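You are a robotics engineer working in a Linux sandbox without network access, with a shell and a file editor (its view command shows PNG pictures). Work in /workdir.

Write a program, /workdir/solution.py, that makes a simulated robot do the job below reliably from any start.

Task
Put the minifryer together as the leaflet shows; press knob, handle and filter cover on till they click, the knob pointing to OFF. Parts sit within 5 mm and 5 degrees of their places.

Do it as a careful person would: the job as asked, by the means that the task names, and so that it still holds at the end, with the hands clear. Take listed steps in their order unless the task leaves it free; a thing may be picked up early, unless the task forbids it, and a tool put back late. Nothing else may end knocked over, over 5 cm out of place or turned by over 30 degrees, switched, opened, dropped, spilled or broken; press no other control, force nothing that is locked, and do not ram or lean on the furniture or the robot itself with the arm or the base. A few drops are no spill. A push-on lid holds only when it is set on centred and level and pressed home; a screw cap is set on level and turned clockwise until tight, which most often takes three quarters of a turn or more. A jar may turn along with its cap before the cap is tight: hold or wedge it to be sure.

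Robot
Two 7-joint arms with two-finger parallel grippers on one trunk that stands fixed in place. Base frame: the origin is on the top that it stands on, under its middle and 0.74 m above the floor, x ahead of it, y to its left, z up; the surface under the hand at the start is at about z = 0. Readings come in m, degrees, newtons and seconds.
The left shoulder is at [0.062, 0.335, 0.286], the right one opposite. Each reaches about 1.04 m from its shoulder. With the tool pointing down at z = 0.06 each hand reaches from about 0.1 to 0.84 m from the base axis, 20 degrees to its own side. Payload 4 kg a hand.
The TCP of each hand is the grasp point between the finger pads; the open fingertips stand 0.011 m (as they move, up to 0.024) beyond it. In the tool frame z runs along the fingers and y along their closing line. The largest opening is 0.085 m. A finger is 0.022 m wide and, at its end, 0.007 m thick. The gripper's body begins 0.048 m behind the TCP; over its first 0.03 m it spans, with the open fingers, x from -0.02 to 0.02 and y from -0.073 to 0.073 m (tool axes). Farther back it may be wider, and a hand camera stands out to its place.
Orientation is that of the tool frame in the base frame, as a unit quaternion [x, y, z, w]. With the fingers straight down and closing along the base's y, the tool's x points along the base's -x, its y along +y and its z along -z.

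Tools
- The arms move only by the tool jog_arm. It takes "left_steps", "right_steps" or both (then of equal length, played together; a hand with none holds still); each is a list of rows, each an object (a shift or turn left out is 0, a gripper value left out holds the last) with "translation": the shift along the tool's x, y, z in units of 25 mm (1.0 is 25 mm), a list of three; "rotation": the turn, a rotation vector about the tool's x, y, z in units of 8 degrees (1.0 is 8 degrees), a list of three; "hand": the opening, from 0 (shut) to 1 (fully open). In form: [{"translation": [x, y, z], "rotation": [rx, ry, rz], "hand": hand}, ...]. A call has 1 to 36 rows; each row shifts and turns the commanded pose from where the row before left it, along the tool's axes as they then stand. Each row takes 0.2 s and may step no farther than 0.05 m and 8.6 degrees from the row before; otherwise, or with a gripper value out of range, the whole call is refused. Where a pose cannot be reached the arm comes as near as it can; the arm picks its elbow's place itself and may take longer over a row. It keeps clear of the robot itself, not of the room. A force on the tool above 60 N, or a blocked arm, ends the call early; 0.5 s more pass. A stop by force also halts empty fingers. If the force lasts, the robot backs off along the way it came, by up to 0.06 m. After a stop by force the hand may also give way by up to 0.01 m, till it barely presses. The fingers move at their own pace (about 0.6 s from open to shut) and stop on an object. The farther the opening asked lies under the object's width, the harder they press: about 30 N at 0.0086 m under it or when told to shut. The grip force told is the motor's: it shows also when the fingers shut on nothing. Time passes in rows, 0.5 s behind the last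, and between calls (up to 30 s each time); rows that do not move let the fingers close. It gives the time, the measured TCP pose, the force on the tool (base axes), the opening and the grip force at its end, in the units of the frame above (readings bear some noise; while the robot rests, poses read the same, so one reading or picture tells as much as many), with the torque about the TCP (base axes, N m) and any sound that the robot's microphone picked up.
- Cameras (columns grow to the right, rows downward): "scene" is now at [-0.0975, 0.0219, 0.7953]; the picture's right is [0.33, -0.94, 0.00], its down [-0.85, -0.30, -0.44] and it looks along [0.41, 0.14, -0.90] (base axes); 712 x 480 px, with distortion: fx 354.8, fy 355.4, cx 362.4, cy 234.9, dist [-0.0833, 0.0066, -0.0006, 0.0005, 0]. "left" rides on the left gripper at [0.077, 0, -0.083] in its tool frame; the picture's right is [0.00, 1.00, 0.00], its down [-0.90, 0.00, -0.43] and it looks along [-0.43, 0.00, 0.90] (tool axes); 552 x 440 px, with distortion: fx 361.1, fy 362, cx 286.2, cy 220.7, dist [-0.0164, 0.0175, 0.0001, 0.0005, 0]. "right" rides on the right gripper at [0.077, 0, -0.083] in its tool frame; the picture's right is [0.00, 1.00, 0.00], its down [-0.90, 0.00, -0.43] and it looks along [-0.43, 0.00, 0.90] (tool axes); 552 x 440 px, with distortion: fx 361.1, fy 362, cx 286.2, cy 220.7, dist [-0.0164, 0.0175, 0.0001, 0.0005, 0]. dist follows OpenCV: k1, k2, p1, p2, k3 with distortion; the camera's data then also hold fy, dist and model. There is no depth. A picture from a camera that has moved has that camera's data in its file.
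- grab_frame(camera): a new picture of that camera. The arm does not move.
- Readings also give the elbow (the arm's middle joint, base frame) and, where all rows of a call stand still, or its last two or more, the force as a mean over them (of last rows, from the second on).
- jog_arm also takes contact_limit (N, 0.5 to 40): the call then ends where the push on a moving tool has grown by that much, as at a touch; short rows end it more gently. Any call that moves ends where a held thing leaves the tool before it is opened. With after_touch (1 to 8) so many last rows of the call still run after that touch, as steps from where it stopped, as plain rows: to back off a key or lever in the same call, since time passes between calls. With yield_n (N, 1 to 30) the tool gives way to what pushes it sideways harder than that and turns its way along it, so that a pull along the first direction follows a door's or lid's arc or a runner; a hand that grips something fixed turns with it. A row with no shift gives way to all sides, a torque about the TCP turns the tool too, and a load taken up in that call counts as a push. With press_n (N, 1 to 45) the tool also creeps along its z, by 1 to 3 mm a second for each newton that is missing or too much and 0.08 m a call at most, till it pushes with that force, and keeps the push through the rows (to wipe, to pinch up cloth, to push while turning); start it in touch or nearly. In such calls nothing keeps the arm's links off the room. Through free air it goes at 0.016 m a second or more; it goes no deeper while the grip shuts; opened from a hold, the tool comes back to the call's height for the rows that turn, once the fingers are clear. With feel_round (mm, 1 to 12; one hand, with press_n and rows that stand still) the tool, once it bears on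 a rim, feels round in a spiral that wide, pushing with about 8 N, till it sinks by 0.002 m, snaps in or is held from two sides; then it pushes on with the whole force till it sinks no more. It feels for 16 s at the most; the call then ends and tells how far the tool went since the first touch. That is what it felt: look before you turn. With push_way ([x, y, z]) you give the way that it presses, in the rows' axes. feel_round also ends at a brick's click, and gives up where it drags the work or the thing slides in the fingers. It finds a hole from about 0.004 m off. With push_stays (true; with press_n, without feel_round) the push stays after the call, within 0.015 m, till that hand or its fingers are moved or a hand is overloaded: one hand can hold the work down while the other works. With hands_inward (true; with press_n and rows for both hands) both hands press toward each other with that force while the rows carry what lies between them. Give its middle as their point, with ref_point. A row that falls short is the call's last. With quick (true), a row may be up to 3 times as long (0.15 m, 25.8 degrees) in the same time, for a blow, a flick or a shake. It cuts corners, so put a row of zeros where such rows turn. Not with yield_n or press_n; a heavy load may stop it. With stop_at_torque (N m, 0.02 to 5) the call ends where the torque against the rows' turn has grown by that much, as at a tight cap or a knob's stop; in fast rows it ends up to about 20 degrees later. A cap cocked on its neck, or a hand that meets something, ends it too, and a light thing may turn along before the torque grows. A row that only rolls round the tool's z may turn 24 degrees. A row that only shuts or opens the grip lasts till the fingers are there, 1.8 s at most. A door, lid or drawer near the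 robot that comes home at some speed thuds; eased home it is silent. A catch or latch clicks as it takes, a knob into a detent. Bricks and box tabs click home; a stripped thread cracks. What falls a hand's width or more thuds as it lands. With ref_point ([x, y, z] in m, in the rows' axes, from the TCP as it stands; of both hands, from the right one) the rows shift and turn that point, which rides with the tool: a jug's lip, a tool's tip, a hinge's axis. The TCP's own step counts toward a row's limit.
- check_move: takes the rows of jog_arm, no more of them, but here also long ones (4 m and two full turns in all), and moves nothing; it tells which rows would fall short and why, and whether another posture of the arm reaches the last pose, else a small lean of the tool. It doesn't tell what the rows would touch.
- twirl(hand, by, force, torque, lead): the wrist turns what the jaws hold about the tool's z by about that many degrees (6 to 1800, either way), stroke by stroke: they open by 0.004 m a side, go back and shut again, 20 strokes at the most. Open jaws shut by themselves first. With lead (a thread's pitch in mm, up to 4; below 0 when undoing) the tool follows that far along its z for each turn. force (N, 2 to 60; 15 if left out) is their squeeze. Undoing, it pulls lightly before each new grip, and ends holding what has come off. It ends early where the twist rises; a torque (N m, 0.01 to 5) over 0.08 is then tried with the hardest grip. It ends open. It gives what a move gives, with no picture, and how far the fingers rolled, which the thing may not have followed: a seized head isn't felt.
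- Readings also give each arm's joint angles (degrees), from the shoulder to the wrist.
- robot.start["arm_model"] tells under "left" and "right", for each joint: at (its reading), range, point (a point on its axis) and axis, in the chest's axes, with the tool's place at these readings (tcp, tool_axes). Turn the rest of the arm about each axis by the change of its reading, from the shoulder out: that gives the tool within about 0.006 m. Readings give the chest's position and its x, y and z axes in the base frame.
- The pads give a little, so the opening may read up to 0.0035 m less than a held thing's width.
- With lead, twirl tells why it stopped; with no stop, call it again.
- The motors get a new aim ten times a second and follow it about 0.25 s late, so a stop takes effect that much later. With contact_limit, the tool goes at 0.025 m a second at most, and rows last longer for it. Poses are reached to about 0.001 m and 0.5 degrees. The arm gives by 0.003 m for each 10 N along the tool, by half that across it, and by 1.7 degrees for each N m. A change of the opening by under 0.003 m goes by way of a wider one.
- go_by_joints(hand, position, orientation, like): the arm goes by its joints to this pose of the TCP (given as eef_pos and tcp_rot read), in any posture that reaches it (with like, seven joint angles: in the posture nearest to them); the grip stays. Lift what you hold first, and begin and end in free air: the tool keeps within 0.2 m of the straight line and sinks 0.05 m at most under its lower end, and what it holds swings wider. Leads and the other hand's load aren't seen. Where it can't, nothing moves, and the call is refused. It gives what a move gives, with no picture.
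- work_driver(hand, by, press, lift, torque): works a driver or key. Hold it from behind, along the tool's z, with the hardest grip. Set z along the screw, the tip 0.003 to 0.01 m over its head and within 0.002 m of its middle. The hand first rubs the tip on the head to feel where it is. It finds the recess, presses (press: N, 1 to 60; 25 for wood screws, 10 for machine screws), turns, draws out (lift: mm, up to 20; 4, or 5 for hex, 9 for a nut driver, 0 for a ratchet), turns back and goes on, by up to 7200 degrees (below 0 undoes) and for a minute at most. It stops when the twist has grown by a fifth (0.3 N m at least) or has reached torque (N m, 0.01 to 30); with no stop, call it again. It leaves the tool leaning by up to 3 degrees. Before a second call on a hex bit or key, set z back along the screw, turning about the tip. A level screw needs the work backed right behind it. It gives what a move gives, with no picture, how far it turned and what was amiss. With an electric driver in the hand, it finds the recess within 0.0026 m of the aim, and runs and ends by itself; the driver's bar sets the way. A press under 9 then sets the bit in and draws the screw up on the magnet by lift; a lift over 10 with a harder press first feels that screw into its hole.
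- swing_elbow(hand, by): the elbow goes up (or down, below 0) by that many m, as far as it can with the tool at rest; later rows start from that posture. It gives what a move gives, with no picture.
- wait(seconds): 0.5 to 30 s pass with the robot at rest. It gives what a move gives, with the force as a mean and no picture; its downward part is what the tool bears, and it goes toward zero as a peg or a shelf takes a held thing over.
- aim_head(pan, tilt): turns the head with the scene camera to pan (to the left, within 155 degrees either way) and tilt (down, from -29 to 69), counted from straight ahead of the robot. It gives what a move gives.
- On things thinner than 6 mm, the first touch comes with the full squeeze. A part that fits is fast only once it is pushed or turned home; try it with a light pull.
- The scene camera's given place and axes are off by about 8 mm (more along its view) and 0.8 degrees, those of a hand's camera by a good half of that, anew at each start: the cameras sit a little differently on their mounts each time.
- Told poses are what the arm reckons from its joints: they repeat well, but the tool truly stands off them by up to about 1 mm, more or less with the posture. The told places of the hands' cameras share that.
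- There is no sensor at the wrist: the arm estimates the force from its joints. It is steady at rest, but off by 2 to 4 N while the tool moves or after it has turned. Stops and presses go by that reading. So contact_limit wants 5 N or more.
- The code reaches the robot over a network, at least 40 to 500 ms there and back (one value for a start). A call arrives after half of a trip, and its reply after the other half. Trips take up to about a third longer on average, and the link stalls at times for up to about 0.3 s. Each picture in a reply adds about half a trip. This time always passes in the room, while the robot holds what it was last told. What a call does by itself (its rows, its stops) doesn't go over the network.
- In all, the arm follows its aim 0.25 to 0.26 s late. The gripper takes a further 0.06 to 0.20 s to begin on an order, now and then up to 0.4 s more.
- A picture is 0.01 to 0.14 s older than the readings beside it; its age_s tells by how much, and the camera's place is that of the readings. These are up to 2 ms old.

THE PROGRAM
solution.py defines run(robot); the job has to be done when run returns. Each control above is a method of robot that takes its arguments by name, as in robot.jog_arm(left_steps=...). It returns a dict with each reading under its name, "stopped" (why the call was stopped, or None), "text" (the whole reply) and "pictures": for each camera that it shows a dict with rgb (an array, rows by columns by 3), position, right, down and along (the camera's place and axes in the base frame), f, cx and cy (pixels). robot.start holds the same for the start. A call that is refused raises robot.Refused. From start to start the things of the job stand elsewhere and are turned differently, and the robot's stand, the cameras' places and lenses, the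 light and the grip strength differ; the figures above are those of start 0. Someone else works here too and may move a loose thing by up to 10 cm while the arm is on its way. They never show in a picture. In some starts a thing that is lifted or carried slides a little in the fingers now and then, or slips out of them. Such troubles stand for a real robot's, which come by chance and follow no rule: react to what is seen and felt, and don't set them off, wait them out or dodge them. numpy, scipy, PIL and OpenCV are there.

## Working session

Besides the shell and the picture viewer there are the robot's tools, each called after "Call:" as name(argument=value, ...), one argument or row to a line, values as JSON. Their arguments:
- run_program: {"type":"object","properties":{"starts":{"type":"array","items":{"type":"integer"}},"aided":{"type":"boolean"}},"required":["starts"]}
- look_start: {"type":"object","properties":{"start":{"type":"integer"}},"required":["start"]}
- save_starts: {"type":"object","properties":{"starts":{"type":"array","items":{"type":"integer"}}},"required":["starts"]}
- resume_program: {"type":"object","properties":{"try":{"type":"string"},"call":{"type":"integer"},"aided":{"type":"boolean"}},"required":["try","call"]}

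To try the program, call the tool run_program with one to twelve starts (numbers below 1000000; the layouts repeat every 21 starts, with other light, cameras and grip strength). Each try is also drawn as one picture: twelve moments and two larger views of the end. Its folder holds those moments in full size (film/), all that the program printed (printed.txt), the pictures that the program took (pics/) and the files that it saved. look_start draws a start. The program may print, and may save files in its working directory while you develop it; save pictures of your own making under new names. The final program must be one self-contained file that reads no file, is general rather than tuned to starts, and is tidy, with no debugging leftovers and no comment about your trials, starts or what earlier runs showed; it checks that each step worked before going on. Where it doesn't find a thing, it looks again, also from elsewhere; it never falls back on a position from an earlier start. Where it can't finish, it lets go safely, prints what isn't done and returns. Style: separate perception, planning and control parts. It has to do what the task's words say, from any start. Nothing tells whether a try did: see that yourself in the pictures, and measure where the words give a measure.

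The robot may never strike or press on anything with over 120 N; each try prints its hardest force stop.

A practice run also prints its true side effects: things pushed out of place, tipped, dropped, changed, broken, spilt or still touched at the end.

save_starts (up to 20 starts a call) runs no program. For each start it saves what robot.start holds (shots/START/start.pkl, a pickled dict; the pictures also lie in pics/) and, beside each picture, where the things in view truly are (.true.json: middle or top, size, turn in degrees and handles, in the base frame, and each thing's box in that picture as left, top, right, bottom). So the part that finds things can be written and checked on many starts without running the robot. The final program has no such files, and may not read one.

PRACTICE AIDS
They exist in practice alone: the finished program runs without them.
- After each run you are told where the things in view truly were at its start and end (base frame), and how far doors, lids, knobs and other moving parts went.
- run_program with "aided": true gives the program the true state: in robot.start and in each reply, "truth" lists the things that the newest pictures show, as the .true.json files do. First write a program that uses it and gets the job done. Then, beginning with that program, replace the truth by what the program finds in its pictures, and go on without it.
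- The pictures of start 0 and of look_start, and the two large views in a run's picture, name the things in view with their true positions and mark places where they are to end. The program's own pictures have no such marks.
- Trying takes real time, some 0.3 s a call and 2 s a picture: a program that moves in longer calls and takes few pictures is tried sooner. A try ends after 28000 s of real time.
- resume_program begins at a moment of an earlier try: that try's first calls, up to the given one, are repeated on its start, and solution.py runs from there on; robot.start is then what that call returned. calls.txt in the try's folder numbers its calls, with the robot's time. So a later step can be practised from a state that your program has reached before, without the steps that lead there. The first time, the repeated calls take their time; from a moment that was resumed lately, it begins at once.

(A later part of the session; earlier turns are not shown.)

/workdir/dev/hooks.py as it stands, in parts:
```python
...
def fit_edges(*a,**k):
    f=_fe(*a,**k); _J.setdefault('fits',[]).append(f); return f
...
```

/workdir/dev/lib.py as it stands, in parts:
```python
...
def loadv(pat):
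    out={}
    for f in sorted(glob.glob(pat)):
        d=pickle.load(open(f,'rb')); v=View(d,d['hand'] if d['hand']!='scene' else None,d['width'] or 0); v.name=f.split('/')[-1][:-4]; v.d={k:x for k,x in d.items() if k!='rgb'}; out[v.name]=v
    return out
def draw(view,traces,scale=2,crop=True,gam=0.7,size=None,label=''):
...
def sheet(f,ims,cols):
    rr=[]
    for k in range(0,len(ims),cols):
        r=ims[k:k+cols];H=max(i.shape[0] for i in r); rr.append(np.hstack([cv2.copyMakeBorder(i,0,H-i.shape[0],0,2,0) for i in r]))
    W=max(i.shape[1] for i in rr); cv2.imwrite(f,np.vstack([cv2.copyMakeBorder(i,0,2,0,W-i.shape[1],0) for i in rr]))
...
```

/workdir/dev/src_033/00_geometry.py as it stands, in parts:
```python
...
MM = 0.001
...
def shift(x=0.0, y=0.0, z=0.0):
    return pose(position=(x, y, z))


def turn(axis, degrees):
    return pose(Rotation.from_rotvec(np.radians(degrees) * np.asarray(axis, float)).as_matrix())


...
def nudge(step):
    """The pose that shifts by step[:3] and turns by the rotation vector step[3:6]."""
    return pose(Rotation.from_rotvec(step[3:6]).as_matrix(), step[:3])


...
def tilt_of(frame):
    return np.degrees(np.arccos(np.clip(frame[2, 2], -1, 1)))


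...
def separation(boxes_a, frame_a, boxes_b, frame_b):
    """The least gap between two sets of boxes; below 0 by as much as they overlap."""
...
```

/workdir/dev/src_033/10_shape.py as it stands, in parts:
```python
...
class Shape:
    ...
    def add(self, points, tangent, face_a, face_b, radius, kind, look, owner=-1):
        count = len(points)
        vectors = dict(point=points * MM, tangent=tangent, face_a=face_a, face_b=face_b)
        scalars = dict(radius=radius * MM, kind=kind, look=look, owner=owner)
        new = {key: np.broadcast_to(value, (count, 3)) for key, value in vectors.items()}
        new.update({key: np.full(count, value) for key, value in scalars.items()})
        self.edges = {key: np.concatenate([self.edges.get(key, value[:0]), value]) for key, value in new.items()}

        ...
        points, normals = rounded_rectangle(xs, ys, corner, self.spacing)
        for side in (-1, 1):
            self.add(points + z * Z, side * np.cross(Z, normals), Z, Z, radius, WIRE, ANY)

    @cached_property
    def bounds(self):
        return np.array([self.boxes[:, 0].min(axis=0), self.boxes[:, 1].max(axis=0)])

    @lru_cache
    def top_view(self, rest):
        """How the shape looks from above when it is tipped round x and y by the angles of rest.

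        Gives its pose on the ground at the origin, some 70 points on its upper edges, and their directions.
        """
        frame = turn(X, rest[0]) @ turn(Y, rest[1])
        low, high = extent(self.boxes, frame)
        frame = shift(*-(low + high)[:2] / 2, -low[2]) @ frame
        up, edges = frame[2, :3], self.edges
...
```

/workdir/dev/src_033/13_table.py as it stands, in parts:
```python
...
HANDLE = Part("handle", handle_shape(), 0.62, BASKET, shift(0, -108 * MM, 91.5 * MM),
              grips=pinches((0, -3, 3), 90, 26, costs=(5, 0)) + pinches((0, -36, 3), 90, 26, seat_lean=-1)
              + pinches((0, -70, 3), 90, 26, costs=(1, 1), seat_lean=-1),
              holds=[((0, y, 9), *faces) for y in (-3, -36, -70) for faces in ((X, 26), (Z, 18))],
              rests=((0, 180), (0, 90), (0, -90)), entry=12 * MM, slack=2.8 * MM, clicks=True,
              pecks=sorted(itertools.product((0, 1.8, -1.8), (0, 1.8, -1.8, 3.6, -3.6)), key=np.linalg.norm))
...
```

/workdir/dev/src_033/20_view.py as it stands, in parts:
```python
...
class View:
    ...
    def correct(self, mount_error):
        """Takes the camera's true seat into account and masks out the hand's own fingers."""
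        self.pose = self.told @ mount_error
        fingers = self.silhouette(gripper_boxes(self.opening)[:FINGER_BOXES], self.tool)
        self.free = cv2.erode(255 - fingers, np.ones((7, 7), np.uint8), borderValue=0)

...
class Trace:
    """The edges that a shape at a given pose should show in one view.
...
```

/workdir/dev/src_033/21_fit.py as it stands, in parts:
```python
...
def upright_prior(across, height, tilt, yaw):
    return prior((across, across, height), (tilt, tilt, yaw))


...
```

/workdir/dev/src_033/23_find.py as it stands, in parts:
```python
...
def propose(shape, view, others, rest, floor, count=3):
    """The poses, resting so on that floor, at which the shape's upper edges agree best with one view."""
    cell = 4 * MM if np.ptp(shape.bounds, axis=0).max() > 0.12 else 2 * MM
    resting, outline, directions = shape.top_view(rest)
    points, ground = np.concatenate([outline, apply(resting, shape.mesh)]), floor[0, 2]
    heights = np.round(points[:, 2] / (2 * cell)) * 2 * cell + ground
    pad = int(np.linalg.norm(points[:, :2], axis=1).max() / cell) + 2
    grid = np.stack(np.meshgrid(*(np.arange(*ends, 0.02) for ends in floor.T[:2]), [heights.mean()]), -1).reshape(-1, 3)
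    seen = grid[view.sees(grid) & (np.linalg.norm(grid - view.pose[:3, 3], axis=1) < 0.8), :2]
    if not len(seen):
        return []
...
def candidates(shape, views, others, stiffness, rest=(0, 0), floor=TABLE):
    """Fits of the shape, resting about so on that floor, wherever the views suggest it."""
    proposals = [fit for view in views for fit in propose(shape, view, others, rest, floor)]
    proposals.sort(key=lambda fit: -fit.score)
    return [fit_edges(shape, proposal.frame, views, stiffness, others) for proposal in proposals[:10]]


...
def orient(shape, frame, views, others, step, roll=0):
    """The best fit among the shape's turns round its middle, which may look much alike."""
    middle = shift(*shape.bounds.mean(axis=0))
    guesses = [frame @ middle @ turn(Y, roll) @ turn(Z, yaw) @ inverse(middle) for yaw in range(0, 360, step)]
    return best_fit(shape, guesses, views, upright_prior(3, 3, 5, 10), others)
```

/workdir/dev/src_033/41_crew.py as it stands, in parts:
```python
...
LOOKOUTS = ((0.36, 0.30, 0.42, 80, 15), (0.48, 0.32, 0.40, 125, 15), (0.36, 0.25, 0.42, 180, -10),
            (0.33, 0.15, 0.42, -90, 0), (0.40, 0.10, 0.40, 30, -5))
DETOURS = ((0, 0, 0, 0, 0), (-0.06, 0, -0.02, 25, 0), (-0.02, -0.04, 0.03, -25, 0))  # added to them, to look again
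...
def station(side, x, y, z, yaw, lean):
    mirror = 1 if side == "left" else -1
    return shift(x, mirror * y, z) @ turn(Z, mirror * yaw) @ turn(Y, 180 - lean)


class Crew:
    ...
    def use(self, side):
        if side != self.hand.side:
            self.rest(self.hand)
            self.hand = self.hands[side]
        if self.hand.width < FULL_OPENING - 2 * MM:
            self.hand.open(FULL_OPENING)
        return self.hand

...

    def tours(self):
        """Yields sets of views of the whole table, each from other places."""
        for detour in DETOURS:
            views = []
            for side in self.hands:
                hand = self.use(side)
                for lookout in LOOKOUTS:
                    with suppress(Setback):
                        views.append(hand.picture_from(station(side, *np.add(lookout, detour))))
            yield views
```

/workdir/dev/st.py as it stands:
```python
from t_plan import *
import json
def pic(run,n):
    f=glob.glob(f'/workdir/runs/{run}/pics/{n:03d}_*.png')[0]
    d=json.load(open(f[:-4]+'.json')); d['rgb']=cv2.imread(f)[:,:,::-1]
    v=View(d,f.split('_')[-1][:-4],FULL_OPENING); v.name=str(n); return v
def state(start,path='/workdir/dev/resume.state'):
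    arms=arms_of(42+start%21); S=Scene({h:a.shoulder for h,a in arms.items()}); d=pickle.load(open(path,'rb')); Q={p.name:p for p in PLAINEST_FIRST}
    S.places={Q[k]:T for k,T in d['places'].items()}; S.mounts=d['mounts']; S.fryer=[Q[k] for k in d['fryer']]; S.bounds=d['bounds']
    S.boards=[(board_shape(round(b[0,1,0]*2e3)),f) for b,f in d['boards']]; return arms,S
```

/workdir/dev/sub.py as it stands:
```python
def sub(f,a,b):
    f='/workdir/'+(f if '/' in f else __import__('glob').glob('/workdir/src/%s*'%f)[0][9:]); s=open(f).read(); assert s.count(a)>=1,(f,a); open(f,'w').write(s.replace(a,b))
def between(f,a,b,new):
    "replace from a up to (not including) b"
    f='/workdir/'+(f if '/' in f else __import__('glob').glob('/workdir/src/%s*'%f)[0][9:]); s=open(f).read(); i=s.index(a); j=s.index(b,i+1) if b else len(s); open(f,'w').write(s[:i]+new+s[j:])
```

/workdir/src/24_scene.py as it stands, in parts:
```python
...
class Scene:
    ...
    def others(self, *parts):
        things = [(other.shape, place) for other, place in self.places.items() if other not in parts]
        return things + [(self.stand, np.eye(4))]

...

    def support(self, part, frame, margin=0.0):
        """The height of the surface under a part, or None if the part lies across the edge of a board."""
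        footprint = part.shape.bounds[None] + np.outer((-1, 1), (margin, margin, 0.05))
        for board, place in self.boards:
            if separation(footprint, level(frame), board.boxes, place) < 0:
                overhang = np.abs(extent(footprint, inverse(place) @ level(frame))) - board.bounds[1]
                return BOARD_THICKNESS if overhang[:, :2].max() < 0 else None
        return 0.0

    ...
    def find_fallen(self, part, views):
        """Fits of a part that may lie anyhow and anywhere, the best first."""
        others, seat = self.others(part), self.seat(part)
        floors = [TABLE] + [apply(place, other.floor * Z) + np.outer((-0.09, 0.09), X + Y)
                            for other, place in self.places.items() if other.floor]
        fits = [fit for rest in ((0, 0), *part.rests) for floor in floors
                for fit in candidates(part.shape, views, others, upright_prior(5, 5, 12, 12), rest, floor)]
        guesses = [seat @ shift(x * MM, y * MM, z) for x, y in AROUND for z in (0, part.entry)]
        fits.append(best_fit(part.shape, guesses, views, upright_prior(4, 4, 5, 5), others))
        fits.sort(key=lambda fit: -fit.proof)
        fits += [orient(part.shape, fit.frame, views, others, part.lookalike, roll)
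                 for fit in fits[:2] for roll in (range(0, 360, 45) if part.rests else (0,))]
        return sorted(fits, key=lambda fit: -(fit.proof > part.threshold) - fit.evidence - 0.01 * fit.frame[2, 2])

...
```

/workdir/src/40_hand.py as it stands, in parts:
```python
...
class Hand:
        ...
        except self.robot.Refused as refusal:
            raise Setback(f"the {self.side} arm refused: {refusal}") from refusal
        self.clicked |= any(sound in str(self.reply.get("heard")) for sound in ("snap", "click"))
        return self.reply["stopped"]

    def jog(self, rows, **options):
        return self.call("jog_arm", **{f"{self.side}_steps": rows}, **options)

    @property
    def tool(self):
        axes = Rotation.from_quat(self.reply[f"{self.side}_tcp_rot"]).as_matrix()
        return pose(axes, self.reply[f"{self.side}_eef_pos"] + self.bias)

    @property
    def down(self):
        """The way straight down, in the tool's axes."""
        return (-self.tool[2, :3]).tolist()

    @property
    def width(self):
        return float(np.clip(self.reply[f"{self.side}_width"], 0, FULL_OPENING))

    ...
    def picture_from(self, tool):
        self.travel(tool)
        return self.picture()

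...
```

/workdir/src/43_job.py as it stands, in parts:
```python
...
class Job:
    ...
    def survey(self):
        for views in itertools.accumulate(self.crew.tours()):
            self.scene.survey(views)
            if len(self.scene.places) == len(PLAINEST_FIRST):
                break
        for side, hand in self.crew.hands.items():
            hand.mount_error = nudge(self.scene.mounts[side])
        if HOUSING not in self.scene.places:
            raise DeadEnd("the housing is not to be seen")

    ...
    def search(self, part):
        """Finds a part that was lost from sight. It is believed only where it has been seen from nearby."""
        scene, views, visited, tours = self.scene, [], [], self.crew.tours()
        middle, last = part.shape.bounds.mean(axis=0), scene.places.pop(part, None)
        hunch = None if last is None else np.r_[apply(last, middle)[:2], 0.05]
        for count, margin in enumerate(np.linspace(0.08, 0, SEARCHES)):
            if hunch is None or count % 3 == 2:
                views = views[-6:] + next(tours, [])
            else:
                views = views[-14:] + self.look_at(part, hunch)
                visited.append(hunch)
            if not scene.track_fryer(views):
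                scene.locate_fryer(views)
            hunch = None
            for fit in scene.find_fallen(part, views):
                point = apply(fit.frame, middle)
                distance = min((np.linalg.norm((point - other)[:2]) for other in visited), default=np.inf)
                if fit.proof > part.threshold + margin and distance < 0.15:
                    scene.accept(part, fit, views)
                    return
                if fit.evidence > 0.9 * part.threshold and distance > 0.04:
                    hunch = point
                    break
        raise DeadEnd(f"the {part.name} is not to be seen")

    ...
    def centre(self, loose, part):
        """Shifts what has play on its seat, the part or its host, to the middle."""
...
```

```bash
cd /workdir/dev; cat > tmp.py <<'EOF'
from st import *
ims=[]
for run,st,ns,T in (('035_start105',105,(86,87),shift(.385,.209,.048)@turn(Z,-90)@shift(0,.0365,-.009)),('035_start112',112,(93,94),shift(.374,.093,.048)@turn(Z,-98)@shift(0,.0365,-.009)),('035_start100',100,(168,169),None)):
    arms,S=state(st,f'/workdir/runs/{run}/v/%03d.state'%ns[-1]); V=[loadv(f'/workdir/runs/{run}/v/%03d.pkl'%k).popitem()[1] for k in ns]
    for v in V: v.correct(nudge(S.mounts[v.hand]))
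    if T is None: ims+=[draw(v,[],size=430) for v in V]; continue
    f=fit_edges(HANDLE.shape,T,V,upright_prior(3,3,5,5),S.others(HANDLE)); print(f.score,f.cover,f.proof)
    ims+=[draw(v,[Trace(v,HANDLE.shape,f.frame,S.others(HANDLE))],size=430,crop=False) for v in V]
sheet('/tmp/s.png',ims,3)
EOF
python tmp.py
```

```text
0.4168137042652414 1.990566037735849 0.4168137042652414
0.30300016928642215 1.2075471698113207 0.21522764522010007
```

View /tmp/s.png

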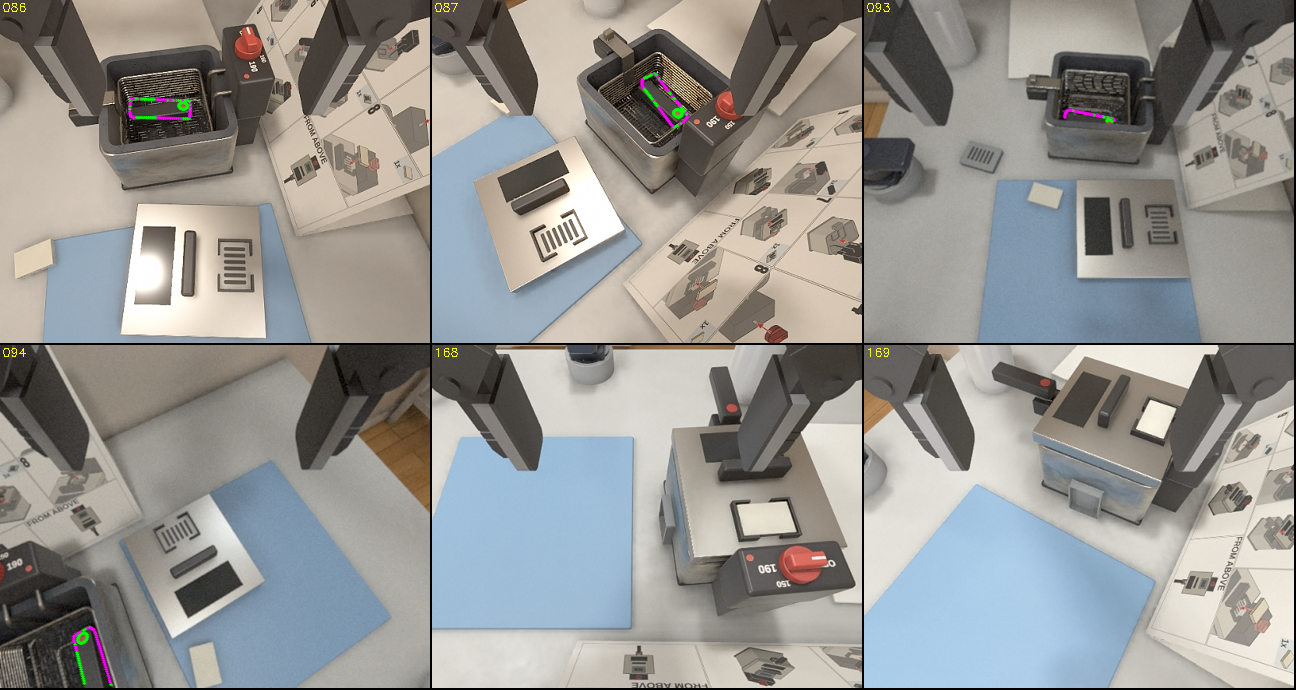

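```bash
cd /workdir/dev; cat > tmp2.py <<'EOF'
from sub import *
sub('10','''    @lru_cache
    def top_view''','''    @property
    def small(self):
        return np.ptp(self.bounds, axis=0).max() < 0.12

    @lru_cache
    def top_view''')
sub('23','cell = 4 * MM if np.ptp(shape.bounds, axis=0).max() > 0.12 else 2 * MM','cell = 2 * MM if shape.small else 4 * MM')
sub('24','''    def support(self''','''    def buried(self, part, frame):
        """Whether a small part would lie inside something else there. A large one may have pushed that away."""
        gaps = [separation(part.shape.boxes, frame, shape.boxes, place) for shape, place in self.others(part)]
        return part.shape.small and min(gaps) < -6 * MM

    def support(self''')
sub('24','''                for fit in candidates(part.shape, views, others, upright_prior(5, 5, 12, 12), rest, floor)]
''','''                for fit in candidates(part.shape, views, others, upright_prior(5, 5, 12, 12), rest, floor)
                if not self.buried(part, fit.frame)]
''')
sub('24','''        fits += [orient(part.shape, fit.frame, views, others, part.lookalike, roll)
                 for fit in fits[:2] for roll in (range(0, 360, 45) if part.rests else (0,))]
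''','''        turned = [orient(part.shape, fit.frame, views, others, part.lookalike, roll)
                  for fit in fits[:2] for roll in (range(0, 360, 45) if part.rests else (0,))]
        fits += [fit for fit in turned if not self.buried(part, fit.frame)]
''')
between('41','    def tours(self):',None,'''    def tour(self, detour):
        """Views of the whole table."""
        views = []
        for side in self.hands:
            hand = self.use(side)
            for lookout in LOOKOUTS:
                with suppress(Setback):
                    views.append(hand.picture_from(station(side, *np.add(lookout, detour))))
        return views


''')
sub('43','itertools.accumulate(self.crew.tours())','itertools.accumulate(map(self.crew.tour, DETOURS))')
sub('43','scene, views, visited, tours = self.scene, [], [], self.crew.tours()','scene, views, visited, detours = self.scene, [], [], itertools.cycle(DETOURS)')
sub('43','views = views[-6:] + next(tours, [])','views = views[-6:] + self.crew.tour(next(detours))')
EOF
python tmp2.py; cat > tmp.py <<'EOF'
from st import *
for run,st,ns in (('035_start105',105,(86,87)),('035_start112',112,(93,94)),('035_start105',105,range(106,122)),('035_start112',112,range(135,151))):
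    arms,S=state(st,f'/workdir/runs/{run}/v/%03d.state'%ns[-1]); V=[loadv(f'/workdir/runs/{run}/v/%03d.pkl'%k).popitem()[1] for k in ns]
    for v in V: v.correct(nudge(S.mounts[v.hand]))
    S.places.pop(HANDLE); t0=time.time(); F=S.find_fallen(HANDLE,V)
    print(['%.2f/%.1f %s t%.0f'%(f.score,f.cover,centre('handle',f.frame).round(2),tilt_of(f.frame)) for f in F[:4]],round(time.time()-t0))
EOF
python tmp.py
```

```text
Traceback (most recent call last):
  File "/workdir/dev/tmp.py", line 5, in <module>
    S.places.pop(HANDLE); t0=time.time(); F=S.find_fallen(HANDLE,V)
    ~~~~~~~~~~~~^^^^^^^^
KeyError: <lib.Part object at 0x7f26ca494710>
```

```bash
cd /workdir && ls && ls src dev && wc -l src/*.py && cat dev/tmp.py
```

```text
dev
pics
runs
shots
solution.py
src
start0
dev:
__pycache__
a.py
arm_numeric.py
ba.py
base0.py
build.py
dims.py
ev.py
exp1.py
held.py
hooks.py
lib.py
mkstate.py
mont.py
mounts7.pkl
ortho.py
parts_fitted1.py
parts_nominal.py
scenes
show.py
slips.py
solution_031.py
solution_033.py
src_033
st.py
sub.py
surv.py
survey_collect.py
survey_fit.pkl
survey_scene.pkl
t_cal.py
t_case.py
t_done.py
t_drag.py
t_fall.py
t_false.py
t_find.py
t_held.py
t_insp.py
t_land.py
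t_pan.py
t_plan.py
t_prop.py
t_right.py
t_snap.py
t_survey.py
t_tight.py
t_why.py
tally.sh
tmp.py
tmp2.py
unused.py
x_flip.py
x_meet.py
x_pan.py
x_tight.py

src:
00_geometry.py
10_shape.py
11_parts.py
12_gripper.py
13_table.py
20_view.py
21_fit.py
22_calibrate.py
23_find.py
24_scene.py
30_arm.py
31_plan.py
32_righting.py
40_hand.py
41_crew.py
42_transfer.py
43_job.py
   122 src/00_geometry.py
   185 src/10_shape.py
   149 src/11_parts.py
    48 src/12_gripper.py
   113 src/13_table.py
   169 src/20_view.py
    75 src/21_fit.py
    45 src/22_calibrate.py
    80 src/23_find.py
   220 src/24_scene.py
    54 src/30_arm.py
   264 src/31_plan.py
   106 src/32_righting.py
   134 src/40_hand.py
    43 src/41_crew.py
   237 src/42_transfer.py
   204 src/43_job.py
  2248 total
from st import *
for run,st,ns in (('035_start105',105,(86,87)),('035_start112',112,(93,94)),('035_start105',105,range(106,122)),('035_start112',112,range(135,151))):
    arms,S=state(st,f'/workdir/runs/{run}/v/%03d.state'%ns[-1]); V=[loadv(f'/workdir/runs/{run}/v/%03d.pkl'%k).popitem()[1] for k in ns]
    for v in V: v.correct(nudge(S.mounts[v.hand]))
    S.places.pop(HANDLE); t0=time.time(); F=S.find_fallen(HANDLE,V)
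    print(['%.2f/%.1f %s t%.0f'%(f.score,f.cover,centre('handle',f.frame).round(2),tilt_of(f.frame)) for f in F[:4]],round(time.time()-t0))
```

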